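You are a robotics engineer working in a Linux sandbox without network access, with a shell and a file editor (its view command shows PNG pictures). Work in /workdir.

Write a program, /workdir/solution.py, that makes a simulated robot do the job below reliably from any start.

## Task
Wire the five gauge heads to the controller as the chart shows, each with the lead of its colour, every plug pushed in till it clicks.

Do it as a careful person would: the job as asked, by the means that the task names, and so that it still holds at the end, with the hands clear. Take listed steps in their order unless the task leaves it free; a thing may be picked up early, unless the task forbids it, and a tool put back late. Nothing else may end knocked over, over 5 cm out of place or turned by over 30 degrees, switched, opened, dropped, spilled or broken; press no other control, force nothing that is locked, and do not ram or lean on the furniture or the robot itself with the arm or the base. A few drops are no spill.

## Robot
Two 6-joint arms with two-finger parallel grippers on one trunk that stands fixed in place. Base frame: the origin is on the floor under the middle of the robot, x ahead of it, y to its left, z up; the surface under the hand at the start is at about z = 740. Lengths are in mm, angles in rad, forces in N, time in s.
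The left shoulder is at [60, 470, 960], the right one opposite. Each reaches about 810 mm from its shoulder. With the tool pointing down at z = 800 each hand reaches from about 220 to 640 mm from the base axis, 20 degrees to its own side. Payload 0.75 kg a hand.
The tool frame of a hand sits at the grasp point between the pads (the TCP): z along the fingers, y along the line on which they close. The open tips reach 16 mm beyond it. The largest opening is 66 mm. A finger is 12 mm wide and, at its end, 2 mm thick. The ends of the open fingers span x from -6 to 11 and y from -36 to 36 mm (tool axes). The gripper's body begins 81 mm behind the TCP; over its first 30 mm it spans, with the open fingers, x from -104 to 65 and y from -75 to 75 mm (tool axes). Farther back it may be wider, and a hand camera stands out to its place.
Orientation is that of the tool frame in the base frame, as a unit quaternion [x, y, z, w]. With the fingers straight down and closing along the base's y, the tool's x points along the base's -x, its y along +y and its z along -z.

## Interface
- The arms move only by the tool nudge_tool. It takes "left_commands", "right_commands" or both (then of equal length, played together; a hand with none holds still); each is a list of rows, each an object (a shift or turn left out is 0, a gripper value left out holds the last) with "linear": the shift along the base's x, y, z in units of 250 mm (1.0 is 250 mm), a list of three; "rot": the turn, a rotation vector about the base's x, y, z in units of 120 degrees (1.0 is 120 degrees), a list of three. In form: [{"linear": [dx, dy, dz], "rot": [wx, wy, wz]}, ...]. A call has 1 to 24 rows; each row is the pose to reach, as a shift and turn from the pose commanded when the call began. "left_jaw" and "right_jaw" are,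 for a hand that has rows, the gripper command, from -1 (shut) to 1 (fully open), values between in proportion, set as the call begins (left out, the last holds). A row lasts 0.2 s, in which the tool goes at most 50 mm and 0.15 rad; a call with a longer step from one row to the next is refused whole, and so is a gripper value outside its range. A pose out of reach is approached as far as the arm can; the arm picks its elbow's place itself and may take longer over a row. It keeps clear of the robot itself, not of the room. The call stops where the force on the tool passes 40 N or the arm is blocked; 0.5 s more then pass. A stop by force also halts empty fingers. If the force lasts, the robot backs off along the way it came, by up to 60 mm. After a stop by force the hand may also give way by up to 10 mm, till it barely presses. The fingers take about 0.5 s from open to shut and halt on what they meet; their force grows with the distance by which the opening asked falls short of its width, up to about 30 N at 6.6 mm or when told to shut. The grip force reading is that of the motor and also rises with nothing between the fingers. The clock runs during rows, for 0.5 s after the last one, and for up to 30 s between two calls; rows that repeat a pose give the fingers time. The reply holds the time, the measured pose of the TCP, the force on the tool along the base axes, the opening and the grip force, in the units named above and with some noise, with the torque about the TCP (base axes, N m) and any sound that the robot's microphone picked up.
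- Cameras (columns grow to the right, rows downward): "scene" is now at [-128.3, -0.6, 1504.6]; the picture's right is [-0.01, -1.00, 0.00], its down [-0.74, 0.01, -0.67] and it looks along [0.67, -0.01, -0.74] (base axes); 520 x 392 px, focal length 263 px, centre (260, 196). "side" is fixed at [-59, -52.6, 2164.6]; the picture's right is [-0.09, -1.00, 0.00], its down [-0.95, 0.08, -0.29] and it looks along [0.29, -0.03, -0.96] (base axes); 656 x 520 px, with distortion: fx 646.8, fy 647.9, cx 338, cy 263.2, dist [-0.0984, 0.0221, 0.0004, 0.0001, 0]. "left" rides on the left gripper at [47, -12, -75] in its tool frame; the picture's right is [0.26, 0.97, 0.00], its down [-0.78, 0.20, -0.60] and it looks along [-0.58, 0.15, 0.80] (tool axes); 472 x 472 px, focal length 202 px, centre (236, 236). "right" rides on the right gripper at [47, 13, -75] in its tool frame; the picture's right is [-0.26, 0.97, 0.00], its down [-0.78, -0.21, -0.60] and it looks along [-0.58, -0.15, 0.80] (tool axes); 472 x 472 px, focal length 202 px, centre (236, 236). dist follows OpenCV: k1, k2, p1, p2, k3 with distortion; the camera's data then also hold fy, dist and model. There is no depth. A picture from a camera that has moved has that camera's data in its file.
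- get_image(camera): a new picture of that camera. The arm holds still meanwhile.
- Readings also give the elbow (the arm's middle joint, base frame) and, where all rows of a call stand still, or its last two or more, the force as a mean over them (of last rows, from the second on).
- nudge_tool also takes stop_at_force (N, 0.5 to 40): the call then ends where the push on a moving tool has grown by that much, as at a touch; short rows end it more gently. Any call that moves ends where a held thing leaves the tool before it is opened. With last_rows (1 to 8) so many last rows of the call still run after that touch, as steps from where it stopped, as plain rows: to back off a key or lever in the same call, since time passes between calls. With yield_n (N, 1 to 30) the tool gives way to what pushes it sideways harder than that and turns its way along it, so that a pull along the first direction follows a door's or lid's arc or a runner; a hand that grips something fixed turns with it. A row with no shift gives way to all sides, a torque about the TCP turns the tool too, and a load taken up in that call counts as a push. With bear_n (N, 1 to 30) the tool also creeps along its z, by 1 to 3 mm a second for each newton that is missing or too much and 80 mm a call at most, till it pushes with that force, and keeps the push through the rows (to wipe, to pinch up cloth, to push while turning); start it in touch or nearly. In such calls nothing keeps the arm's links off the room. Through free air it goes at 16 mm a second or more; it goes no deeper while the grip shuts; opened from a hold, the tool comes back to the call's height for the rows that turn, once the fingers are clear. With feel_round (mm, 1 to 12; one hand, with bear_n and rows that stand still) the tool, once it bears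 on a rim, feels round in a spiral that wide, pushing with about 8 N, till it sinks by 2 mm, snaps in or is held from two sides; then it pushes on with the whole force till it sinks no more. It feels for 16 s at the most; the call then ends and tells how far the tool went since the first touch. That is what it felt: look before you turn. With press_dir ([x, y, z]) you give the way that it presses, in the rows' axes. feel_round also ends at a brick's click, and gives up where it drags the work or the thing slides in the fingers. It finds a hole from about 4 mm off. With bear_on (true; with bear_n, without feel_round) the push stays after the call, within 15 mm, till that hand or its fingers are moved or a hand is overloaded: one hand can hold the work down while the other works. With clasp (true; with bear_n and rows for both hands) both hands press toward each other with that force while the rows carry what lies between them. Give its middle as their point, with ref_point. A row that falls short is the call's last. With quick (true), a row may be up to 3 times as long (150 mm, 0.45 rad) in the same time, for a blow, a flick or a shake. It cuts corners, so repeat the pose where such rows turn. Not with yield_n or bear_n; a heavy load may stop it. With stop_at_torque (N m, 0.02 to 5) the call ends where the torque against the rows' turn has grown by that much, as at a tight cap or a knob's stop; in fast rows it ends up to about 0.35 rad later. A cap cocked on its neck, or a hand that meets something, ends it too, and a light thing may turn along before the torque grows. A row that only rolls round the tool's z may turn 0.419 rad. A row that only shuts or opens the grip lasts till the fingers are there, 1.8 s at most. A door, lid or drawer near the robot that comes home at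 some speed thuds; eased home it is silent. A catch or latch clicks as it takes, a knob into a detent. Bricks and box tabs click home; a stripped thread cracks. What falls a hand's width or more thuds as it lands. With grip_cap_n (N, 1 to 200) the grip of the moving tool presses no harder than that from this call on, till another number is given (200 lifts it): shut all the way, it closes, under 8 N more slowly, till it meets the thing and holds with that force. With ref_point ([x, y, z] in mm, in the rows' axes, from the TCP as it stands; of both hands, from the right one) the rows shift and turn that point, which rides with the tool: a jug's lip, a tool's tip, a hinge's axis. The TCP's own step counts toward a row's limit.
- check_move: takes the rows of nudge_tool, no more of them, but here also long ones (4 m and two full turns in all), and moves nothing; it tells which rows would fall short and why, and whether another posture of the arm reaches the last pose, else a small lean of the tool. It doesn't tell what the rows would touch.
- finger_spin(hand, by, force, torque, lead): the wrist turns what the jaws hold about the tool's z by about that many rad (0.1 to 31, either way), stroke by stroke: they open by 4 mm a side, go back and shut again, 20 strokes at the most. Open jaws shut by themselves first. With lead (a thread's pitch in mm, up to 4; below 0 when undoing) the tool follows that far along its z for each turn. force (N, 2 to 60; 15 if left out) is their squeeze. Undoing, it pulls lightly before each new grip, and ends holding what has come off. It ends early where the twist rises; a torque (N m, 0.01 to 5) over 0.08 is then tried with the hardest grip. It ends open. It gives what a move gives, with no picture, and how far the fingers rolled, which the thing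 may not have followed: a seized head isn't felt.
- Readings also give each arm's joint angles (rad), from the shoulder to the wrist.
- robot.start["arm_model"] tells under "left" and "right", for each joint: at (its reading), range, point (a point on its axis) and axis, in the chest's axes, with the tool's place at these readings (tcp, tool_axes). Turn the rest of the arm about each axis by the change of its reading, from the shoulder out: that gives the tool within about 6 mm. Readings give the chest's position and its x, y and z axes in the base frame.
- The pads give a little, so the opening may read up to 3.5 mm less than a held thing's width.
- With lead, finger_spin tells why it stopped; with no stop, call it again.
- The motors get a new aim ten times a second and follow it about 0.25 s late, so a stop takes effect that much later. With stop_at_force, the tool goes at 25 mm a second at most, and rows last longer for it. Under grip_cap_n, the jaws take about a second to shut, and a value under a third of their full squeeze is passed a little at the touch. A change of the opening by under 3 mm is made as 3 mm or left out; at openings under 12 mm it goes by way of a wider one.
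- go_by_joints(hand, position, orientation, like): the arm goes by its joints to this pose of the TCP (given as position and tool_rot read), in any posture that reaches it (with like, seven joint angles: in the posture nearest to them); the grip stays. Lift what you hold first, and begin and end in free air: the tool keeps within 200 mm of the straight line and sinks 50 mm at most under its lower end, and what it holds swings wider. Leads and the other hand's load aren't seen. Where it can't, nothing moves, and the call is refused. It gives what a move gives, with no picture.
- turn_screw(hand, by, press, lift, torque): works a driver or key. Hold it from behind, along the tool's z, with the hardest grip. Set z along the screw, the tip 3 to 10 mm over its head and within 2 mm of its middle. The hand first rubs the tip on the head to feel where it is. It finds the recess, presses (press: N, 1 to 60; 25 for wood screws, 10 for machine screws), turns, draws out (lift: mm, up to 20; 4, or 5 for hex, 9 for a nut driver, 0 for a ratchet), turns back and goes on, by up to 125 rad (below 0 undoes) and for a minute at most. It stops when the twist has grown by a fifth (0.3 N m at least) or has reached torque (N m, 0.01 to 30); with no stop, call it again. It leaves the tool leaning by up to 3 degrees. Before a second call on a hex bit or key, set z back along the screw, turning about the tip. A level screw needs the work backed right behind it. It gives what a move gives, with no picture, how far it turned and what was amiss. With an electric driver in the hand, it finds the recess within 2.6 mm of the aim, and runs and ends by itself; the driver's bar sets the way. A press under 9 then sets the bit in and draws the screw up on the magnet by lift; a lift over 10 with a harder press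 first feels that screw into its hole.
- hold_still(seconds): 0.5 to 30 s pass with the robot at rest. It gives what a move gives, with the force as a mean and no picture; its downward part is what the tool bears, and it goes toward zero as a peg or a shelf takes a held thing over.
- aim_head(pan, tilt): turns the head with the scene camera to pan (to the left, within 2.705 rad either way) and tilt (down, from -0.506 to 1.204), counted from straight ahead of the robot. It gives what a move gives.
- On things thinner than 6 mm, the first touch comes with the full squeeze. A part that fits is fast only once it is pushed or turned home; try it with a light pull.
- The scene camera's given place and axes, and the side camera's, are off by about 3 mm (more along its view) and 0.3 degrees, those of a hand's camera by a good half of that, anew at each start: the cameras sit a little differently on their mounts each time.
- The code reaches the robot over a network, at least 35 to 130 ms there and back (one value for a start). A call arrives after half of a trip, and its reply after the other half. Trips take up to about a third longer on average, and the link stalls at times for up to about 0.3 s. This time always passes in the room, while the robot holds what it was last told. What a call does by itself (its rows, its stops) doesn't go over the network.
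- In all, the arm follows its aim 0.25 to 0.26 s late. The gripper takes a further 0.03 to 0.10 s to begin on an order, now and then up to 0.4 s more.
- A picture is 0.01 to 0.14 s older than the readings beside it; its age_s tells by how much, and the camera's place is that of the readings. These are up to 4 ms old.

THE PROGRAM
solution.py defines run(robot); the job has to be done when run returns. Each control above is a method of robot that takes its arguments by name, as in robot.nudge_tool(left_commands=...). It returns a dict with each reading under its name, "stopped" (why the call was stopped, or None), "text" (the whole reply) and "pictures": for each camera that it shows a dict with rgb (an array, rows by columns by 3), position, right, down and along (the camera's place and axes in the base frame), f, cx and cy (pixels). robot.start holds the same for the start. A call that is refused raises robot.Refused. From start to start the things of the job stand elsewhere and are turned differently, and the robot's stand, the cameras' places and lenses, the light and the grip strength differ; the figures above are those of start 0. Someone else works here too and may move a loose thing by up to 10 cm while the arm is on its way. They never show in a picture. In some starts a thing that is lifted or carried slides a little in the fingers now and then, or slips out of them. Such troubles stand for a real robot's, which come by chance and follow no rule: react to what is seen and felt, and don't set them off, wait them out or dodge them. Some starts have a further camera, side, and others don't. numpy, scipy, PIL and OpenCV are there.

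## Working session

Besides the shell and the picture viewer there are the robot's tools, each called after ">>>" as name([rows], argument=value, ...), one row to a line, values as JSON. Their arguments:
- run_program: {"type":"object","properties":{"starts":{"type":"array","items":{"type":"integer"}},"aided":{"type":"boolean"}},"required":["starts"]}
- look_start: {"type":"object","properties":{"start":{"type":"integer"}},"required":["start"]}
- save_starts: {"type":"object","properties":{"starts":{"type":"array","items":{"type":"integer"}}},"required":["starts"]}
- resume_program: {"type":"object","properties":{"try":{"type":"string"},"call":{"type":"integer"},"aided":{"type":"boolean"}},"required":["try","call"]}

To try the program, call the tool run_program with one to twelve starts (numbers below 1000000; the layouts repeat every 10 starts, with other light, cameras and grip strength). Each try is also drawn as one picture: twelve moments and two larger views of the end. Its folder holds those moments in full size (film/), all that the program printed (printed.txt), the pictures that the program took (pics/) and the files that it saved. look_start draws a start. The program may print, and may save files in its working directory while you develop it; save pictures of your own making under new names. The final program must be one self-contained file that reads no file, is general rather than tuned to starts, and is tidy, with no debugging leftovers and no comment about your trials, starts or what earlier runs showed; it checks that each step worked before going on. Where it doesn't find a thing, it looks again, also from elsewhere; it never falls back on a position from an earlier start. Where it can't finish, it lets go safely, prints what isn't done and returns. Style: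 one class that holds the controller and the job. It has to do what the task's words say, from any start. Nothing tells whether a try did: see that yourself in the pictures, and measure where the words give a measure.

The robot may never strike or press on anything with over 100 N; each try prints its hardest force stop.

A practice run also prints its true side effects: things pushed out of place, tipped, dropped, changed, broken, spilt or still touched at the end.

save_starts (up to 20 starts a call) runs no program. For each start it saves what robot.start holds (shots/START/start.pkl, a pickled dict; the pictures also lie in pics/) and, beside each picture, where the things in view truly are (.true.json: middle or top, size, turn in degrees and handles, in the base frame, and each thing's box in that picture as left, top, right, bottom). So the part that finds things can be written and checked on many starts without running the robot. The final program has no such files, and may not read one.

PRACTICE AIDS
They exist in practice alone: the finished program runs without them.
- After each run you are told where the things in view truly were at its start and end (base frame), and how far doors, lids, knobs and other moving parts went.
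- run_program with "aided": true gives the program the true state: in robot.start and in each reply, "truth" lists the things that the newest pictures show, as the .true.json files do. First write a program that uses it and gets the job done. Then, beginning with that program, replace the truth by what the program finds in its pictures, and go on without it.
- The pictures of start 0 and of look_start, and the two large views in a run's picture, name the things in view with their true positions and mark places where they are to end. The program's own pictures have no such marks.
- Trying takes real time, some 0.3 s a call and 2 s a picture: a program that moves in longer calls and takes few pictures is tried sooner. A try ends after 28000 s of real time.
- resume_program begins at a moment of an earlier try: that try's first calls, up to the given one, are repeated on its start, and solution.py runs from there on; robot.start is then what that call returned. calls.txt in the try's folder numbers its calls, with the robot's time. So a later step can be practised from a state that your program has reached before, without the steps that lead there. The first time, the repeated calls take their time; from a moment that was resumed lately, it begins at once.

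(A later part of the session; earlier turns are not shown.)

```bash
cd /workdir; ls; ls runs | tail -20; wc -l src/*
```

```text
atlas.py
ba.py
ba2.py
ba3.py
build.py
core.py
dev.py
dviews.py
e1.py
e2.py
e3.py
e4.py
e5.py
e6.py
e7.py
e8.py
e9.py
ecommon.py
front.py
geo.py
ink.png
kin.py
lib.py
mk.sh
pics
plugfit.py
runs
shots
solution.py
src
start0
t1.py
t10.py
t11.py
t12.py
t13.py
t14.py
t15.py
t16.py
t17.py
t18.py
t19.py
t2.py
t20.py
t21.py
t22.py
t23.py
t24.py
t25.py
t26.py
t27.py
t28.py
t29.py
t3.py
t4.py
t5.py
t6.py
t7.py
t8.py
t9.py
tmp
tools.py
viewrun.py
008_start2
009_start2
010_start2
011_start2
011_start5
011_start8
012_start2
012_start3
012_start6
012_start9
013_start100
013_start101
013_start102
013_start103
013_start104
013_start105
013_start106
013_start107
013_start108
013_start109
  132 src/00_head.py
  208 src/10_arm.py
  320 src/20_see.py
   67 src/22_chart.py
  128 src/25_table.py
  147 src/30_plan.py
  357 src/40_job.py
 1359 total
```

```bash
cd /workdir; cat src/00_head.py src/10_arm.py
```

```text
"""Wire five gauge heads to their controller with two arms and their cameras.

Poses are 4 x 4 matrices in the base frame; lengths are in mm, angles in rad unless
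a name says degrees. The rig's frame has its origin in the middle of socket CH3,
x into the sockets and y to the left. A plug's frame has its origin in the middle of
its body, x towards its nose and z across its thin side.
"""
import base64
from types import SimpleNamespace

import cv2
import numpy as np
from scipy.ndimage import gaussian_filter1d
from scipy.spatial.transform import Rotation

HANDS = ('left', 'right')
SIDE = {'left': 1, 'right': -1}
JOINTS = [0, 1, 3, 4, 5, 6]

# The bench, the rig and the leads as built.
GAUGES = {'A': 310, 'B': 240, 'C': 170, 'D': -170, 'E': -240}
CHANNELS = {'CH1': 84, 'CH2': 42, 'CH3': 0, 'CH4': -42, 'CH5': -84}
SOCKETS = {**GAUGES, **CHANNELS}
TABLE = 740.
SOCKET_HEIGHT = 55.
BODY = np.array([15., 8., 7.])
NOSE = 11.
TIP = BODY[0] + NOSE
COLOURS = ('red', 'blue', 'yellow', 'green', 'white')
SPAN = 490.  # the farthest that a lead's plugs are taken apart
# What a hand must not touch: boxes in the rig's frame (from, to), and the robot's own front edge (x, z).
RIG_BOXES = [((0, -114, -55), (90, 114, 40)), ((24, -275, -55), (80, 345, -28)), ((65, -335, -55), (200, 405, 45)),
             ((160, -500, -55), (400, 600, 280))] + [((0, y - 23, -25), (70, y + 23, 31)) for y in GAUGES.values()]
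LEDGE = (177., 834.)
# The chart's form: the height of its middle row, its lean in degrees, and its rows' places up the sheet.
CHART_HEIGHT, CHART_LEAN, CHART_ROWS = 878., 33., (68, 34, 0, -34, -68)

# The lettering of the rig's front, three pixels to the millimetre, as a PNG.
FRONT_SCALE, FRONT_LEFT, FRONT_TOP = 3., 345., 44.
FRONT_INK = @INK@
# Parts of the front that are matched one by one: y, z, half width, half height.
PATCHES = np.array(
    [p for y in GAUGES.values() for p in
     [(y, 0, 10, 7), (y, 17, 11, 9), (y + 9, -16.5, 9, 5.5), (y - 9, -16.5, 9, 5.5)]]
    + [p for y in CHANNELS.values() for p in [(y, 0, 10, 8), (y + 6, 24, 12, 8), (y - 12, 24, 7, 8)]]
    + [(y, -39.5, 11, 6) for y in range(90, -91, -20)])

# Sections of a finger along the tool's z: z, x from and to, y from and to beyond its pad.
FINGER = [(16.5, -4, 5.5, 0, 2), (0, -9, 9.5, 0, 9), (-38, -23, 21, 2, 22), (-50, -30, 30, 3, 25),
          (-57, -29, 29, 3, 26), (-60, -23, 22, 4, 26), (-75, -23, 22, 4, 26)]
# The rest of the hand as boxes in the tool's frame: the rail, two cameras and the wrist.
HAND_BOXES = [((-25, -76, -96), (20, 76, -73)), ((40, -30, -90), (65, 30, -68)), ((-110, -28, -140), (-50, 28, -97)),
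              ((-35, -35, -200), (35, 35, -96))]
# The joints' stiffness in N mm to the rad, and where to aim beside a socket's middle (y, z), try after try.
STIFFNESS = 1000. * np.array([220, 220, 340, 600, 600, 600])
OFFSETS = [(0, .5), (0, .5), (0, 1.8), (1.3, .5), (-1.3, .5), (0, -1)]
# The left hand's places for looking over the table (x, y, z, yaw, tilt); the first is also where it waits.
LOOKOUTS = [(375, 410, 975, -15, -14), (378, 115, 985, -15, -14), (460, 115, 935, -15, 4), (460, 400, 935, -15, 4)]
SPARE_LOOKOUTS = [(x, y, 865, yaw, tilt) for x, yaw, tilt in ((290, 20, -5), (370, -40, 0), (420, 10, 15))
                  for y in (500, 350, 200, 50)]
# The map of the table: mm to a cell, and the cells' places.
CELL = 2.
MAP_X, MAP_Y = np.arange(170, 560, CELL), np.arange(-700, 660, CELL)
SURE = 1.  # the score from which a shape on the table is taken for a plug without a second look


def frame(position=(0, 0, 0), rotation=np.eye(3)):
    pose = np.eye(4)
    pose[:3, :3], pose[:3, 3] = rotation, position
    return pose


def turn(axes, *degrees):
    return Rotation.from_euler(axes, degrees if len(axes) > 1 else degrees[0], degrees=True).as_matrix()


def apply(pose, points):
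    return np.asarray(points, float) @ pose[:3, :3].T + pose[:3, 3]


def inverse(pose):
    return frame(-pose[:3, 3] @ pose[:3, :3], pose[:3, :3].T)


def moved(pose, step):
    """The pose shifted by step[:3] and turned about its own origin by step[3:]."""
    step = np.asarray(step, float)
    rotation = cv2.Rodrigues(step[3:])[0] if len(step) > 3 else np.eye(3)
    return frame(pose[:3, 3] + step[:3], rotation @ pose[:3, :3])


def gap(start, end):
    """The step that moves one pose onto another."""
    rotation = Rotation.from_matrix(end[:3, :3] @ start[:3, :3].T)
    return np.r_[end[:3, 3] - start[:3, 3], rotation.as_rotvec()]


def heading(pose):
    return np.degrees(np.arctan2(pose[1, 0], pose[0, 0]))


def grid(*axes):
    return np.stack(np.meshgrid(*axes, indexing='ij'), -1).reshape(-1, len(axes))


def tool_frame(position, yaw=0., tilt=0., lean=0.):
    """Fingers down, their ends swung by tilt towards yaw and by lean to its left."""
    return frame(position, turn('ZXY', yaw, lean, -tilt) @ np.diag([-1., 1., -1.]))


def project(view, points, pose=None):
    pose = view.pose if pose is None else pose
    local = (np.asarray(points, float) - pose[:3, 3]) @ pose[:3, :3]
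    return local[..., :2] / np.maximum(local[..., 2:], 1e-3) * view.f + view.centre


def pixel_rates(view, points, pose, pivot):
    """How the points' pixels change as they are moved about the pivot: n x 2 x 6."""
    local = (points - pose[:3, 3]) @ pose[:3, :3]
    depth = local[:, 2, None, None]
    rates = view.f / depth * (pose[:3, :2].T - local[:, :2, None] / depth * pose[:3, 2])
    return np.concatenate([rates, np.cross((points - pivot)[:, None], rates)], 2)


def sample(image, pixels):
    return cv2.remap(image, pixels.astype(np.float32), None, cv2.INTER_LINEAR)


def peak(before, at, after):
    return np.clip(0.5 * (before - after) / (before - 2 * at + after - 1e-9), -1, 1)


class Wiring:
    """The controller of both arms and the wiring job."""

    def __init__(self, robot):
        self.robot = robot
        self.reply = robot.start
        self.clicks = 0
        self.arms = {hand: self.arm_model(hand) for hand in HANDS}
        self.ink = cv2.imdecode(np.frombuffer(base64.b64decode(FRONT_INK), np.uint8), cv2.IMREAD_GRAYSCALE)
        self.front = self.front_picture(self.ink)
        self.plug_parts = self.plug_model()
        self.hull, self.hull_side = self.hand_model()
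        self.cover = {colour: np.zeros((len(MAP_X), len(MAP_Y)), np.float32) for colour in COLOURS}
        self.loose = []
        self.seated = {}
        self.failed = {colour: [] for colour in COLOURS}
        self.sightings = []
        self.errors = np.zeros(40)
        self.errors_prior = np.zeros(40)
        self.spread = np.r_[10, 12, 3, .015, [.04] * 4, 2 * ([.04] * 6 + [1.5] * 3 + [.003] * 3 + [2.] * 3 + [0])]
        self.rig = None

    # ----------------------------------------------------------------- the arms

    def arm_model(self, hand):
        start = self.robot.start
        model = start['arm_model'][hand]
        chest = frame(start['chest position'], Rotation.from_matrix(np.array(start['chest axes']).T).as_matrix())
        axes = np.array(model['axis'])[JOINTS] @ chest[:3, :3].T
        tool = self.read_tool(hand)
        arm = SimpleNamespace(
            rest=np.array(model['at'])[JOINTS], limits=np.array(model['range'])[JOINTS],
            points=apply(chest, np.array(model['point'])[JOINTS]),
            axes=axes / np.linalg.norm(axes, axis=1)[:, None],
            tool=chest @ frame(model['tcp'], Rotation.from_matrix(np.array(model['tool_axes']).T).as_matrix()),
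            mount=inverse(tool) @ self.camera_pose(start['pictures'][hand]),
            errors=slice(8, 23) if hand == 'left' else slice(24, 39),
            lag=np.array([[-2, -40, -12, 0, -3, 0], [2, -5, 0, 0, -3, 0]]) / 1000,
            way=np.ones(6), command=tool, width=start[hand + '_grip_width'])
        arm.joints = arm.rest.copy()
        arm.aim = arm.rest.copy()
        return arm

    def read_tool(self, hand):
        return frame(self.reply[hand + '_position'], Rotation.from_quat(self.reply[hand + '_tool_rot']).as_matrix())

    def forward(self, hand, joints):
        """The tool's pose at these joint angles, and its rates of change with them."""
        arm = self.arms[hand]
        rotation, shift = np.eye(3), np.zeros(3)
        axes, points = np.empty((6, 3)), np.empty((6, 3))
        for k in range(6):
            axes[k], points[k] = rotation @ arm.axes[k], rotation @ arm.points[k] + shift
            rotation = rotation @ cv2.Rodrigues(arm.axes[k] * (joints[k] - arm.rest[k]))[0]
            shift = points[k] - rotation @ arm.points[k]
        pose = frame(shift, rotation) @ arm.tool
        return pose, np.vstack([np.cross(axes, pose[:3, 3] - points).T, axes.T])

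    def solve_joints(self, hand, pose, joints, model=None):
        """Joint angles near the given ones for a pose, and by how much they miss it."""
        model = model or self.forward
        limits = self.arms[hand].limits
        weight = np.array([1, 1, 1, 200, 200, 200.])
        for _ in range(30):
            reached, rates = model(hand, joints)[:2]
            miss = gap(reached, pose) * weight
            if np.abs(miss).max() < 0.01:
                break
            rates = rates * weight[:, None]
            step = np.linalg.solve(rates.T @ rates + 4 * np.eye(6), rates.T @ miss)
            joints = np.clip(joints + step * min(1, 0.4 / np.abs(step).max()), limits[:, 0], limits[:, 1])
        return joints, np.linalg.norm(miss)

    def true_forward(self, hand, joints):
        """As forward, with the errors that the cameras have found; also the joints' loads."""
        errors = self.errors[self.arms[hand].errors]
        pose, rates = self.forward(hand, joints)
        load = (rates[2] + np.cross(rates[3:].T, -110 * pose[:3, 2])[:, 2])[1:5] / 1000
        pose, rates = self.forward(hand, joints + errors[:6] + np.r_[0, self.errors[4:8] * load, 0])
        return moved(pose, errors[12:15]), rates, load

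    def tool(self, hand):
        return self.true_forward(hand, self.arms[hand].joints)[0]

    def mount(self, hand):
        arm = self.arms[hand]
        return moved(arm.mount, self.errors[arm.errors][6:12])

    def call(self, control, **arguments):
        """Run one of the robot's controls and take in its readings; tell whether it was accepted."""
        try:
            self.reply = getattr(self.robot, control)(**arguments)
        except self.robot.Refused:
            return False
        self.clicks += any(word in str(self.reply.get('heard')) for word in ('snap', 'click'))
        for hand, arm in self.arms.items():
            joints = np.array(self.reply[hand + '_joint angles'])[JOINTS]
            pose, rates = self.forward(hand, joints)
            weight = np.array([12, 12, 12, 1500, 1500, 1500.])
            rates = rates * weight[:, None]
            miss = gap(pose, self.read_tool(hand)) * weight
            arm.joints = joints + np.linalg.solve(rates.T @ rates + 1600. ** 2 * np.eye(6), rates.T @ miss)
            arm.width = self.reply[hand + '_grip_width']
        return True

    def wait(self, seconds=0.5):
        self.call('hold_still', seconds=seconds)

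    def send(self, hand, poses, opening=None, **options):
        """Command these poses of the read tool in turn; tell whether the arm went unstopped."""
        arm = self.arms[hand]
        if opening is not None:
            options[hand + '_jaw'] = float(np.clip(opening / 33 - 1, -1, 1))
        for first in range(0, len(poses), 24):
            part = poses[first:first + 24]
            steps = [gap(arm.command, pose) for pose in part]
            rows = [{'linear': (s[:3] / 250).tolist(), 'rot': (s[3:] / np.radians(120)).tolist()} for s in steps]
            if not self.call('nudge_tool', **{hand + '_commands': rows}, **options):
                return False
            if self.reply['stopped'] or 'out of reach' in self.reply['text']:
                arm.command, arm.aim = self.read_tool(hand), arm.joints
                self.recover(hand)
                return False
            arm.command = part[-1]
            for pose in part[2::3] + part[-1:]:
                arm.aim = self.solve_joints(hand, pose, arm.aim)[0]
        return True

    def aim_at(self, hand, aim):
        """Command these joint angles, near the present ones; tell whether the arm went unstopped."""
        arm = self.arms[hand]
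        aim = np.clip(aim, arm.limits[:, 0] + 0.005, arm.limits[:, 1] - 0.005)
        pose = self.forward(hand, aim)[0]
        if not self.call('go_by_joints', hand=hand, position=pose[:3, 3].tolist(), like=np.insert(aim, 2, 0).tolist(),
                         orientation=Rotation.from_matrix(pose[:3, :3]).as_quat().tolist()):
            return False
        arm.command, arm.aim = (self.read_tool(hand), arm.joints) if self.reply['stopped'] else (pose, aim)
        return not self.reply['stopped']

    def recover(self, hand):
        """Command the pose that the arm has, so that it presses on nothing and the command is known."""
        arm = self.arms[hand]
        self.aim_at(hand, arm.joints + arm.lag.mean(0))

    @staticmethod
    def line(start, end, pace=40., least=1):
        step = gap(start, end)
        count = int(np.ceil(max(np.linalg.norm(step[:3]) / pace, np.linalg.norm(step[3:]) / 0.13, least)))
        return [moved(start, step * k / count) for k in range(1, count + 1)]

    def swing(self, hand, start, end, hop, pace, model):
        """Poses along a straight way of the joints, lifted by hop in the middle."""
        def poses(count):
            return [moved(model(hand, start + (end - start) * share)[0], [0, 0, hop * np.sin(np.pi * share)])
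                    for share in np.linspace(0, 1, count + 1)]

        trial = poses(20)
        steps = np.array([gap(*pair) for pair in zip(trial, trial[1:])])
        rows = max(np.linalg.norm(steps[:, :3], axis=1).max() / pace, np.linalg.norm(steps[:, 3:], axis=1).max() / 0.13)
        return poses(int(20 * rows) + 1)[1:]

    def drive(self, hand, joints, opening=None, pace=40., least=1, hop=None):
        """Bring the joints to these readings, allowing for and learning their friction."""
        arm = self.arms[hand]
        before = arm.joints
        need = joints - before
        moving = np.abs(need) > 0.0004
        way = np.where(moving, np.sign(need), arm.way)
        side = (way > 0).astype(int), np.arange(6)
        aim = np.where(moving, joints + arm.lag[side], arm.aim)
        aim = np.clip(aim, arm.limits[:, 0] + 0.005, arm.limits[:, 1] - 0.005)
        if hop is None:
            path = self.line(arm.command, self.forward(hand, aim)[0], pace, least)
        else:
            path = self.swing(hand, arm.aim, aim, hop, pace, self.forward)
        if not self.send(hand, path, opening):
            return False
        went = (arm.joints - before) * way
        surprise = arm.aim - arm.joints - arm.lag[side]
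        gain = np.where(went > 0.001, [.5, .7, .5, .3, .3, .3], [.7, 1, .7, .3, .3, .3]) * moving
        change = np.clip(gain * surprise, -0.02, 0.02)
        arm.lag[side] += change
        arm.lag[1 - side[0], side[1]] += change * [.5, 0, .3, 1, 1, 1]
        arm.way = way
        return True

    def joints_for(self, hand, pose, joints=None):
        """The readings at which the tool truly has this pose, or None if there are none."""
        joints = self.arms[hand].joints if joints is None else joints
        start = self.true_forward(hand, joints)[0]
        for between in self.line(start, pose, 120.)[2:-1:3] + [pose]:
            joints, miss = self.solve_joints(hand, between, joints, self.true_forward)
        return joints if miss < 1 else None

    def go(self, hand, pose, opening=None, pace=40., within=None):
        """Move the tool straight to a true pose, and correct it till it is within so many mm."""
        for attempt in range(4):
            joints = self.joints_for(hand, pose)
            if joints is None or not self.drive(hand, joints, opening, pace, 1 + (attempt > 0)):
                return False
            if within is None or np.linalg.norm(gap(self.tool(hand), pose)[:3]) < within:
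                break
        return True

    def grip(self, hand, opening):
        self.send(hand, [self.arms[hand].command] * 2, opening)
        return self.arms[hand].width
```

```bash
cd /workdir; cat src/30_plan.py
```

```text
    # ------------------------------------------------------------- the planning

    @staticmethod
    def hand_model():
        """Points on the shut hand in the tool's frame, and which way each goes as it opens."""
        rings = np.array(FINGER)
        points = []
        for z in np.r_[16.5, np.arange(10, -76, -6)]:
            x_from, x_to, inner, outer = (np.interp(-z, -rings[:, 0], rings[:, k]) for k in range(1, 5))
            points += [(x, side * y, z, side) for x in (x_from, (x_from + x_to) / 2, x_to) for y in (inner, outer)
                       for side in (1, -1)]
        for low, high in HAND_BOXES:
            box = grid(*[np.linspace(a, b, int((b - a) / 13) + 2) for a, b in zip(low, high)])
            points += [(*p, 0) for p in box[((box == low) | (box == high)).sum(1) > 1]]
        points = np.array(points)
        return points[:, :3], points[:, 3]

    def hand_points(self, pose, opening):
        return apply(pose, self.hull + np.outer(self.hull_side, [0, opening / 2, 0]))

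    def obstacles(self):
        plugs = [((-42, SOCKETS[name] - 8, -7), (0, SOCKETS[name] + 8, 7)) for name in self.seated]
        return np.array(RIG_BOXES + plugs, float)

    def clearance(self, pose, opening):
        """How far the hand is from the rig, the seated plugs and the robot's own front."""
        points = self.hand_points(pose, opening)
        ledge = np.hypot(*np.maximum(points[:, ::2] - LEDGE, 0).T).min()
        local, boxes = apply(inverse(self.rig), points)[:, None], self.obstacles()
        outside = np.maximum(np.maximum(boxes[:, 0] - local, local - boxes[:, 1]), 0)
        return min(ledge, np.sqrt((outside ** 2).sum(2).min()))

    def wrist_offset(self, hand, pose):
        """Where the wrist is from the shoulder."""
        arm = self.arms[hand]
        return pose[:3, 3] - np.linalg.norm(arm.tool[:3, 3] - arm.points[4]) * pose[:3, 2] - arm.points[1]

    def posture(self, hand, pose, bend=0.2):
        """Joint readings for a true pose, elbow up and wrist bent down by bend at least, or None."""
        arm = self.arms[hand]
        wrist = self.wrist_offset(hand, pose)
        if np.linalg.norm(wrist) > 596:
            return None
        bearing = np.arctan2(wrist[1], wrist[0])
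        roll = (np.arctan2(-pose[0, 1], pose[1, 1]) - bearing + np.pi) % (2 * np.pi) - np.pi
        guess = np.array([bearing * np.sign(arm.axes[0, 2]), 0.5, 1.6, 0, 1., roll * np.sign(arm.axes[5, 2])])
        joints, miss = self.solve_joints(hand, pose, guess, self.true_forward)
        room = np.minimum(joints - arm.limits[:, 0], arm.limits[:, 1] - joints).min()
        return joints if miss < 1 and room > 0.07 and joints[4] > bend and abs(joints[3]) < 2.2 else None

    def strain(self, hand, pose):
        """A cost that grows as the arm nears the end of its reach."""
        return max(0, np.linalg.norm(self.wrist_offset(hand, pose)) - 555) / 12

    def socket(self, name, rig=None):
        return (self.rig if rig is None else rig) @ frame([0, SOCKETS[name], 0])

    def socket_hand(self, name):
        return 'left' if self.socket(name)[1, 3] > 0 else 'right'

    def can_insert(self, hand, held, name):
        """Whether this hand, holding a plug so, can take it into this socket."""
        if hand != self.socket_hand(name) or not 12 < np.degrees(np.arctan2(held[2, 0], -held[2, 2])) < 50:
            return False
        seat = self.socket(name) @ frame([-BODY[0], 0, 0]) @ inverse(held)
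        return (abs(held[1, 1]) > 0.99 and self.clearance(seat, 16) > 3.5
                and all(self.posture(hand, moved(seat, [x, 0, z]), 0.3) is not None for x, z in ((0, 0), (-65, 25))))

    def best_tilt(self, name):
        """The tilt of the hand that leaves the arm the most freedom at this socket."""
        aside = abs(self.socket(name)[1, 3])
        return 35 if aside < 190 else 28 if aside < 290 else 21

    def grasp_of(self, tilt, lean=0, along=4, high=0, flip=0):
        """A way to take a plug off the table: the tool's pose and its way up, in the plug's level frame."""
        pose, away = tool_frame([0, 0, 0], 180 * flip, tilt, lean), turn('ZX', 180 * flip, lean)[:, 2]
        on_body = along > -BODY[0]
        opening = 19 if not on_body else 25 if lean else 28
        pose[:3, 3] = [along, 0, 0] - 16.5 * pose[:3, 2]
        lowest = self.hand_points(pose, opening)[:, 2].min()
        pose[:3, 3] += away / away[2] * ((2.8 if on_body and not lean else 1.8) + high - BODY[2] - lowest)
        return SimpleNamespace(pose=pose, away=away, opening=opening, on_body=on_body, kind=(along, high),
                               tilt=tilt, lean=lean * (1 - 2 * flip), flip=flip)

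    def grasp_room(self, plug, grasp):
        return min(self.clearance(plug @ moved(grasp.pose, up * grasp.away), opening)
                   for up, opening in ((0, grasp.opening), (18, grasp.opening), (42, 44), (90, 44)))

    def covered(self, colours, plug, points):
        """How much of these points round a plug lies on leads of these colours."""
        cells = (apply(plug, points)[None, :, 1::-1] - [MAP_Y[0], MAP_X[0]]) / CELL
        return np.max([sample(self.cover[colour], cells)[0] for colour in colours], 0).mean()

    def choose_grasp(self, plug, name):
        """The best hand and grasp for a loose plug: one that serves for the socket, else one to move it by."""
        others = [colour for colour in COLOURS if colour != plug.colour]
        crowding = {along: self.covered(others, plug.pose, grid(along + np.arange(-7, 7, 2), [-15, -12, -9, 9, 12, 15], [0]))
                    for along in (4, -3, -9, 10, -22, -36)}
        options = []
        for tilt, lean, flip, along in grid([35, 28, 21, 10, 0], [0, 7, -7, 14, -14, 21, -21, 28, -28], [0, 1], [*crowding]):
            grasp = self.grasp_of(tilt, lean, along, 0, flip)
            room = self.grasp_room(plug.pose, grasp)
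            skew = abs((grasp.lean - plug.roll + 90) % 180 - 90)
            fit = 7 if not grasp.on_body else 0.2 * skew if skew < 31 else 9 if skew > 62 else 16
            for high in (0, 3)[:1 + grasp.on_body] if room > 3 else ():
                cost = (fit + 0.08 * abs(lean) + 0.8 * max(0, 12 - room) + 0.6 * high + 0.2 * abs(along - 4) + 2 * flip
                        + (25 - 4 * high) * crowding[along] + 6 * self.failed[plug.colour].count((along, high)))
                kind = (tilt, lean, along, high, flip)
                if tilt > 20 and skew < 23 and abs(along) < 5 and not flip:
                    options.append((cost + 0.12 * abs(tilt - self.best_tilt(name)), True, self.socket_hand(name), kind))
                options += [(cost + 7 + 0.05 * abs(tilt - 10), False, hand, kind) for hand in HANDS]
        best = None
        for cost, direct, hand, kind in sorted(options):
            if best is not None and cost >= best.cost:
                break
            grasp, upright = self.grasp_of(*kind), self.grasp_of(kind[0], 0, *kind[2:])
            poses = [plug.pose @ moved(grasp.pose, up * grasp.away) for up in (0, 90)]
            cost += self.strain(hand, poses[0])
            if ((best is None or cost < best.cost) and all(self.posture(hand, pose) is not None for pose in poses)
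                    and (not direct or self.can_insert(hand, inverse(upright.pose), name))):
                best = SimpleNamespace(cost=cost, direct=direct, hand=hand, **vars(grasp))
        return best

    def choose_place(self, hand, plug, held, name):
        """A clear place for the held plug, with little slack in its lead, from which the socket's hand can take it."""
        now, taker = self.tool(hand) @ held, self.socket_hand(name)
        anchors = [self.socket(other)[:2, 3] - [26, 0] for other in self.seated if self.seated[other] == plug.colour]
        mates = [other.pose[:2, 3] for other in self.loose if other.colour == plug.colour and other is not plug]
        others = [other for other in COLOURS if other != plug.colour]
        footprint = grid(np.arange(-25, 30, 6), np.arange(-20, 21, 4), [0])
        grasp, options = self.grasp_of(35), []
        for yaw in range(-105, 106, 15):
            rotation, twist = turn('z', yaw), abs(yaw - heading(plug.pose)) / 25
            for x, y in grid(np.arange(255, self.rig[0, 3] - 80, 12), np.arange(-500, 501, 15)) if twist < 4 else ():
                place = frame([x, y, TABLE + BODY[2]], rotation)
                apart = np.linalg.norm(np.reshape(anchors + mates, (-1, 2)) - [x, y], axis=1)
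                cost = (np.hypot(x - now[0, 3], y - now[1, 3]) / 90 + twist + np.maximum(400 - apart, 0).sum() / 50
                        + self.strain(hand, place @ inverse(held)) + 2 * self.strain(taker, place @ grasp.pose))
                if cost < 18 and (apart[:len(anchors)] < SPAN - 20).all():
                    options.append((cost + 25 * self.covered(others, place, footprint), place))
        for _, place in sorted(options, key=lambda option: option[0])[:400]:
            poses = [(hand, place @ inverse(held)), (taker, place @ grasp.pose)]
            if all(self.clearance(pose, 30) > 22 and self.posture(who, pose) is not None
                   and self.posture(who, moved(pose, [0, 0, 90])) is not None for who, pose in poses):
                return place
        return None
```

```bash
cd /workdir; cat src/40_job.py
```

```text
    # ---------------------------------------------------------------- the moves

    def lookout(self, hand, place):
        x, y, z, yaw, tilt = place
        return tool_frame([x, SIDE[hand] * y, z], SIDE[hand] * yaw, tilt)

    def rise(self, hand, opening=None):
        """Bring a hand straight up, clear of the leads and the rig."""
        for _ in range(3):
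            tool = self.tool(hand)
            if tool[2, 3] > 815 or self.go(hand, moved(tool, [0, 0, 845 - tool[2, 3]]), opening, 25):
                break

    def travel(self, hand, pose, opening=None, pace=40., alone=True):
        """Swing a hand to a raised pose, over whatever stands between, with the other hand out of its way."""
        other = HANDS[1 - HANDS.index(hand)]
        if alone and SIDE[other] * self.tool(other)[1, 3] < 385:
            self.park(other)
        arm, joints = self.arms[hand], self.posture(hand, pose, 0.1)
        if joints is None:
            return False
        ends = (self.tool(hand), pose)
        room = min(18, *(self.clearance(end, arm.width) for end in ends)) - 3
        floor = min(840, *(end[2, 3] for end in ends)) - 8
        for hop in (0, 25, 50, 90):
            if all(self.clearance(between, arm.width) >= room and between[2, 3] >= floor
                   for between in self.swing(hand, arm.joints, joints, hop, 20, self.true_forward)):
                break
        return self.drive(hand, joints, opening, pace, hop=hop)

    def park(self, hand):
        self.rise(hand)
        return any(self.travel(hand, self.lookout(hand, LOOKOUTS[0]), 66, alone=False) for _ in range(2))

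    def holds_body(self, hand):
        """Whether the fingers are shut on a plug's body, one way or another."""
        return 11.5 < self.arms[hand].width < 18.5

    def fit_held(self, view, colour, held):
        """Where the plug sits in the hand, by that hand's picture if it shows there."""
        free = 1 - cv2.dilate(view.fingers[-SIDE[view.camera]], np.ones((5, 5)))
        like, expected, best = self.likeness(view.rgb, colour), view.tool @ held, None
        for along, pitch in ((0, 0), (5, 0), (-5, 0), (0, 12), (0, -12)):
            fit = self.fit_plug(view, like, expected, [5, 1.5, 4, .04, .15, .03], free,
                                expected @ frame([along, 0, 0], turn('y', pitch)))
            if fit is not None and (best is None or fit.quality > best.quality):
                best = fit
            if best is not None and best.quality > 0.8:
                break
        view.fit = best
        return inverse(view.tool) @ best.pose if best is not None and best.quality > 0.4 else held

    @staticmethod
    def above(plug, grasp, up):
        return plug.pose @ moved(grasp.pose, up * grasp.away)

    def approach(self, plug, name, grasp):
        """Bring a hand just over a plug and look closely. Gives the grasp that then suits it, or None."""
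        for _ in range(3):
            hand, roll = grasp.hand, plug.roll
            if not (self.travel(hand, self.above(plug, grasp, 90), 44) and self.go(hand, self.above(plug, grasp, 42), pace=25)):
                return None
            there = self.examine(self.look(hand), plug)
            if there and abs(plug.roll - roll) < 14 and self.grasp_room(plug.pose, grasp) > 2.5:
                return grasp
            self.go(hand, self.above(plug, grasp, 90), pace=25)
            grasp = self.choose_grasp(plug, name) if there else None
            if grasp is None:
                break
        return None

    def pick(self, plug, grasp):
        """Take a plug off the table. Gives its pose in the tool's frame, or None with the hand empty."""
        hand, arm = grasp.hand, self.arms[grasp.hand]

        def holding():
            return self.holds_body(hand) if grasp.on_body else 2.5 < arm.width < 11.5

        if (self.go(hand, self.above(plug, grasp, 17), grasp.opening, 12, within=2.5)
                and self.go(hand, self.above(plug, grasp, 0), pace=6, within=1.2)):
            held = inverse(self.tool(hand)) @ plug.pose
            held[1, 3] = 0
            self.grip(hand, 0)
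            if holding():
                if self.go(hand, self.above(plug, grasp, 80), pace=20) and holding():
                    if not grasp.on_body:
                        return held
                    # The pads turn the body square to them; one held by its thin side is to be laid down half rolled.
                    held[:3, :3] = self.grasp_of(grasp.tilt, flip=grasp.flip).pose[:3, :3].T @ turn('y', plug.pitch)
                    if arm.width < 13.9:
                        return held @ frame(rotation=turn('x', 40 * np.sign(plug.roll - grasp.lean)))
                    return self.fit_held(self.look(hand), plug.colour, held)
                self.go(hand, self.above(plug, grasp, 3), pace=20)
            self.grip(hand, grasp.opening)
        self.go(hand, self.above(plug, grasp, 90), pace=25)
        return None

    def lay_down(self, hand, held, place):
        """Put the held plug on the table and let go."""
        pose = place @ inverse(held)
        pose[2, 3] += max(1, TABLE + 2.5 - self.hand_points(pose, 28)[:, 2].min())
        if self.travel(hand, moved(pose, [0, 0, 65]), pace=25):
            self.go(hand, moved(pose, [0, 0, 12]), pace=20)
            self.go(hand, pose, pace=6, within=2)
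        self.grip(hand, 30)
        self.rise(hand)

    # -------------------------------------------------------------- the sockets

    def tip_error(self, hand, held, socket):
        """Where the plug's nose is, in the socket's frame."""
        return apply(inverse(socket) @ self.tool(hand) @ held, [TIP, 0, 0])

    def joints_at(self, hand, held, socket, depth, offset=(0, 0)):
        """The readings at which the held plug's nose is so deep in a socket, and so far off its axis."""
        pose = socket @ frame([depth - TIP, *offset]) @ inverse(held)
        return self.solve_joints(hand, pose, self.arms[hand].joints, self.true_forward)[0]

    def run_in(self, hand, held, socket, offset):
        """Lead the nose steadily up to a socket, every joint on one side of its friction. Gives their lag, or None."""
        arm = self.arms[hand]
        way = (self.joints_at(hand, held, socket, 0) > self.joints_at(hand, held, socket, -20)).astype(int)
        if not self.drive(hand, self.joints_at(hand, held, socket, -21, offset), pace=4):
            return None
        lag = np.where((arm.way > 0) == way, arm.aim - arm.joints, arm.lag[way, np.arange(6)])
        for depth in (-17, -13.5, -10.5, -8, -6, -4.8, -4, -3.4):
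            if not self.aim_at(hand, self.joints_at(hand, held, socket, depth, offset) + lag):
                return None
            lag += 0.65 * (arm.aim - arm.joints - lag)
            if depth > -7 and np.abs(self.tip_error(hand, held, socket)[1:] - offset).max() < 0.6:
                break
        return lag

    def press(self, hand, held, socket, offset, lag):
        """Push the plug in with a force that grows as long as it is plainly entering; tell whether it clicked."""
        # A force along the socket's axis bends each joint by its share; commanding that keeps the hand on line.
        tool, rates, _ = self.true_forward(hand, self.arms[hand].joints)
        lever = apply(tool @ held, [TIP, 0, 0]) - tool[:3, 3]
        bend = (rates[:3].T + np.cross(rates[3:].T, lever)) @ socket[:3, 0] / STIFFNESS
        clicks, force, growth, depth = self.clicks, 0, 5, self.tip_error(hand, held, socket)[0]
        for step in range(30):
            clicked = self.clicks > clicks
            target = self.joints_at(hand, held, socket, min(depth, 9.5) + (4 if depth < -3 else 2.5), offset * (depth < 1))
            unstopped = self.aim_at(hand, target + lag + (0.6 if clicked else 1) * force * bend)
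            before, depth = depth, self.tip_error(hand, held, socket)[0]
            if clicked or not self.holds_body(hand) or not unstopped and (growth > 12 or depth < 3.5):
                break
            if not unstopped:
                force, growth = 10, growth + 5
            elif depth - before < 0.8 and step:
                force += growth
            if self.clicks == clicks and force > (10 if depth < 0.5 else 20 if depth < 3.5 else 45):
                break
        self.recover(hand)
        return self.clicks > clicks

    def leave_socket(self, hand):
        self.grip(hand, 27)
        self.go(hand, moved(self.tool(hand), [-14, 0, 42]), pace=12)

    def insert(self, hand, colour, held, name):
        """Take the held plug into a socket. Gives how it is held now, or None once it has left the hand."""
        socket = self.socket(name)

        def before(depth, up):
            return socket @ frame([depth - TIP, 0, up]) @ inverse(held)

        if not self.travel(hand, before(-55, 30), pace=25):
            return held
        for offset in np.array(OFFSETS):
            for depth, up in ((-38, 24), (-31, 4)):
                if not (self.go(hand, before(depth, up), pace=12, within=3) and self.holds_body(hand)):
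                    return held
                view = self.look(hand)
                rig = self.sight_rig(view)
                if rig is not None or up > 10:
                    socket = self.socket(name, rig)
                held = self.fit_held(view, colour, held)
                if not self.can_insert(hand, held, name):
                    return held
            lag = self.run_in(hand, held, socket, offset)
            if lag is not None and self.press(hand, held, socket, offset, lag):
                self.seated[name] = colour
            elif self.holds_body(hand):
                back = -(self.tip_error(hand, held, socket)[0] + 22) * socket[:3, 0]
                self.go(hand, moved(self.tool(hand), back), pace=5)
                if self.tip_error(hand, held, socket)[0] < -4:
                    continue
            self.leave_socket(hand)
            return None
        return held

    def inspect(self, colour, name):
        """How far the plug of this colour stands out of a socket, seen from above, or None if there is none in it."""
        hand = self.socket_hand(name)
        seat = self.socket(name) @ frame([-BODY[0], 0, 0])
        for aside, back in ((12, -25), (35, -35), (-15, -15)):
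            self.rise(hand)
            if not self.travel(hand, tool_frame(seat[:3, 3] + [back, SIDE[hand] * aside, 75], -15 * SIDE[hand], 12), 66):
                continue
            view = self.look(hand)
            like, fits = self.likeness(view.rgb, colour), []
            for out in (0, 5, 10):
                start = seat @ frame([-out, 0, 0])
                fit = self.fit_plug(view, like, start, [5, 1.5, 1, .02, .05, .03], view.free, reaches=(4, 3, 2))
                rear = project(view, apply(start, grid([-12, -18, -24], [-2, 0, 2], [2])))
                if fit is not None and sample(like, rear[None]).mean() > 0.5:
                    fits.append(fit)
            view.fit = max(fits, key=lambda fit: fit.quality, default=None)
            if fits and view.fit.quality > 0.4:
                return -apply(inverse(seat), view.fit.pose[:3, 3])[0]
        return None

    def press_again(self, name, out):
        """Take hold of a plug that stands out of its socket and push it on."""
        hand, socket = self.socket_hand(name), self.socket(name)
        held = inverse(self.grasp_of(self.best_tilt(name), along=1).pose)
        pose = socket @ frame([-BODY[0] - out, 0, 0]) @ inverse(held)
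        if self.travel(hand, moved(pose, [-14, 0, 42]), 27) and self.go(hand, pose, pace=8, within=1):
            held = inverse(self.tool(hand)) @ socket @ frame([-BODY[0] - out, 0, 0])
            self.grip(hand, 0)
            if self.holds_body(hand):
                self.press(hand, held, socket, np.zeros(2), self.arms[hand].aim - self.arms[hand].joints)
        self.leave_socket(hand)

    def check_socket(self, colour, name):
        """Look whether a socket has its plug, push that home if need be, and note the outcome."""
        out = self.inspect(colour, name)
        for _ in range(2):
            if out is not None and out > 3:
                self.seated.pop(name, None)
                self.press_again(name, out)
                out = self.inspect(colour, name)
        self.seated.pop(name, None)
        if out is not None and out <= 3:
            self.seated[name] = colour

    # ------------------------------------------------------------------ the job

    def learn_rig(self):
        """Find the rig with the head's camera, then learn both arms' errors from close pictures of it."""
        for hand in HANDS:
            self.recover(hand)
            self.go(hand, tool_frame([330, 430 * SIDE[hand], 950], 0, 10))
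        for pan, tilt in ((0, .84), (.2, .7), (-.2, .7), (0, 1)):
            self.call('aim_head', pan=pan, tilt=tilt)
            scene = self.look('scene')
            found = self.find_rig(scene)
            if found is not None and self.learn_arms(found):
                return scene
        return None

    def learn_arms(self, place):
        """Sight the rig from several sides with each hand; tell whether both have seen it well enough."""
        self.sightings, self.errors = [], np.zeros(len(self.errors))
        self.errors[:4] = self.errors_prior[:4] = *place[:2], TABLE + SOCKET_HEIGHT, place[2]
        self.calibrate()
        for hand in HANDS:
            far = SIDE[hand] * (self.rig[1, 3] + 20) + 220
            for x, y, z, yaw, tilt in [(-110, far / 2 + 15, 880, 0, 20), (-90, far, 860, 0, 22), (-60, far - 40, 830, -30, 35),
                                       (-60, 60, 830, 30, 35), (-50, 20, 825, 0, 40), (-80, max(far - 80, 90), 850, 60, 15)]:
                if (self.sightings or z > 840) and self.travel(hand, self.lookout(hand, (self.rig[0, 3] + x, y, z, yaw, tilt))):
                    self.sight_rig(self.look(hand))
            self.park(hand)
        return all(sum(seen.hand == hand and seen.misfit < 6 for seen in self.sightings) > 2 for hand in HANDS)

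    def next_plug(self, colour, sockets):
        """Which of a lead's loose plugs goes next, into which socket, and by what grasp."""
        plugs = sorted(self.find_plugs(colour, len(sockets)), key=lambda plug: plug.pose[1, 3] + 2 * heading(plug.pose))
        sockets = sorted(sockets, key=SOCKETS.get)
        if len(plugs) < len(sockets):
            pairs = [(plug, sockets[int(heading(plug.pose) > 0)]) for plug in plugs]
        else:
            pairs = list(zip(plugs, sockets))
        options = []
        for plug, name in pairs:
            grasp = self.choose_grasp(plug, name)
            if grasp is not None:
                # A stiff lead that is pushed together shoves its other plug about, so it is better kept drawn out.
                apart = [np.linalg.norm(other.pose[:3, 3] - self.socket(name)[:3, 3]) for other in plugs if other is not plug]
                options.append((0.6 * grasp.cost + sum(max((SPAN - d) / 30, (d - SPAN - 30) / 100, 0) for d in apart), plug, name, grasp))
        return min(options, key=lambda option: option[0])[1:] if options else None

    def wire(self, colour, sockets):
        """Plug both ends of one lead in, as far as that can be done now."""
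        for _ in range(10):
            empty = [name for name in sockets if name not in self.seated]
            choice = self.next_plug(colour, empty) if empty else None
            if choice is None:
                return
            plug, name, grasp = choice
            if not grasp.direct:
                for place in LOOKOUTS[1:3]:
                    self.look_over(grasp.hand, place)
            planned, grasp = grasp, self.approach(plug, name, grasp)
            held = grasp and self.pick(plug, grasp)
            for other in self.loose:
                other.fresh = False
            if held is None:
                self.failed[colour].append((grasp or planned).kind)
            else:
                self.deliver(plug, name, grasp, held)
            for hand in HANDS:
                self.rise(hand)

    def deliver(self, plug, name, grasp, held):
        """Put the held plug into its socket, or else lay it where it can be taken better."""
        hand, arm = grasp.hand, self.arms[grasp.hand]
        if 14 < arm.width < 16 and self.can_insert(hand, held, name):
            held = self.insert(hand, plug.colour, held, name)
        elif grasp.direct:
            self.failed[plug.colour].append(grasp.kind)
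        if held is None:
            self.forget([plug])
            self.failed[plug.colour].clear()
            if name not in self.seated:
                self.check_socket(plug.colour, name)
        elif arm.width > 2.5:
            self.rise(hand)
            place = self.choose_place(hand, plug, held, name)
            plug.pose = plug.pose if place is None else place
            self.lay_down(hand, held, plug.pose)

    def wire_all(self, chart):
        """Wire the leads, those nearest the rig first, then check every socket and make good what is amiss."""
        for hand in HANDS:
            for place in LOOKOUTS[1:] + LOOKOUTS[:1]:
                self.look_over(hand, place)
        for _ in range(3):
            waiting = list(chart)
            while waiting:
                colour = max(waiting, key=lambda colour: sum(sorted(
                    plug.pose[0, 3] for plug in self.loose if plug.colour == colour and plug.score > SURE)[-1:]))
                waiting.remove(colour)
                self.wire(colour, chart[colour])
            for _, name, colour in sorted((SOCKETS[name], name, colour) for colour in chart for name in chart[colour]):
                self.check_socket(colour, name)
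            if len(self.seated) == len(SOCKETS):
                break

    def run(self):
        scene = self.learn_rig()
        if scene is None:
            print('Nothing is wired: the gauge heads and their controller were not found.')
            return
        place = self.find_chart(scene)
        chart = self.read_chart(self.rig[:2, 3] + [220, 0] if place is None else place)
        if chart is None:
            print('Nothing is wired: the chart could not be read.')
        else:
            self.wire_all(chart)
            for colour, names in chart.items():
                for name in set(names) - set(self.seated):
                    print(f'Not done: the {colour} lead is not plugged into {name}.')
        for hand in HANDS:
            self.park(hand)
```

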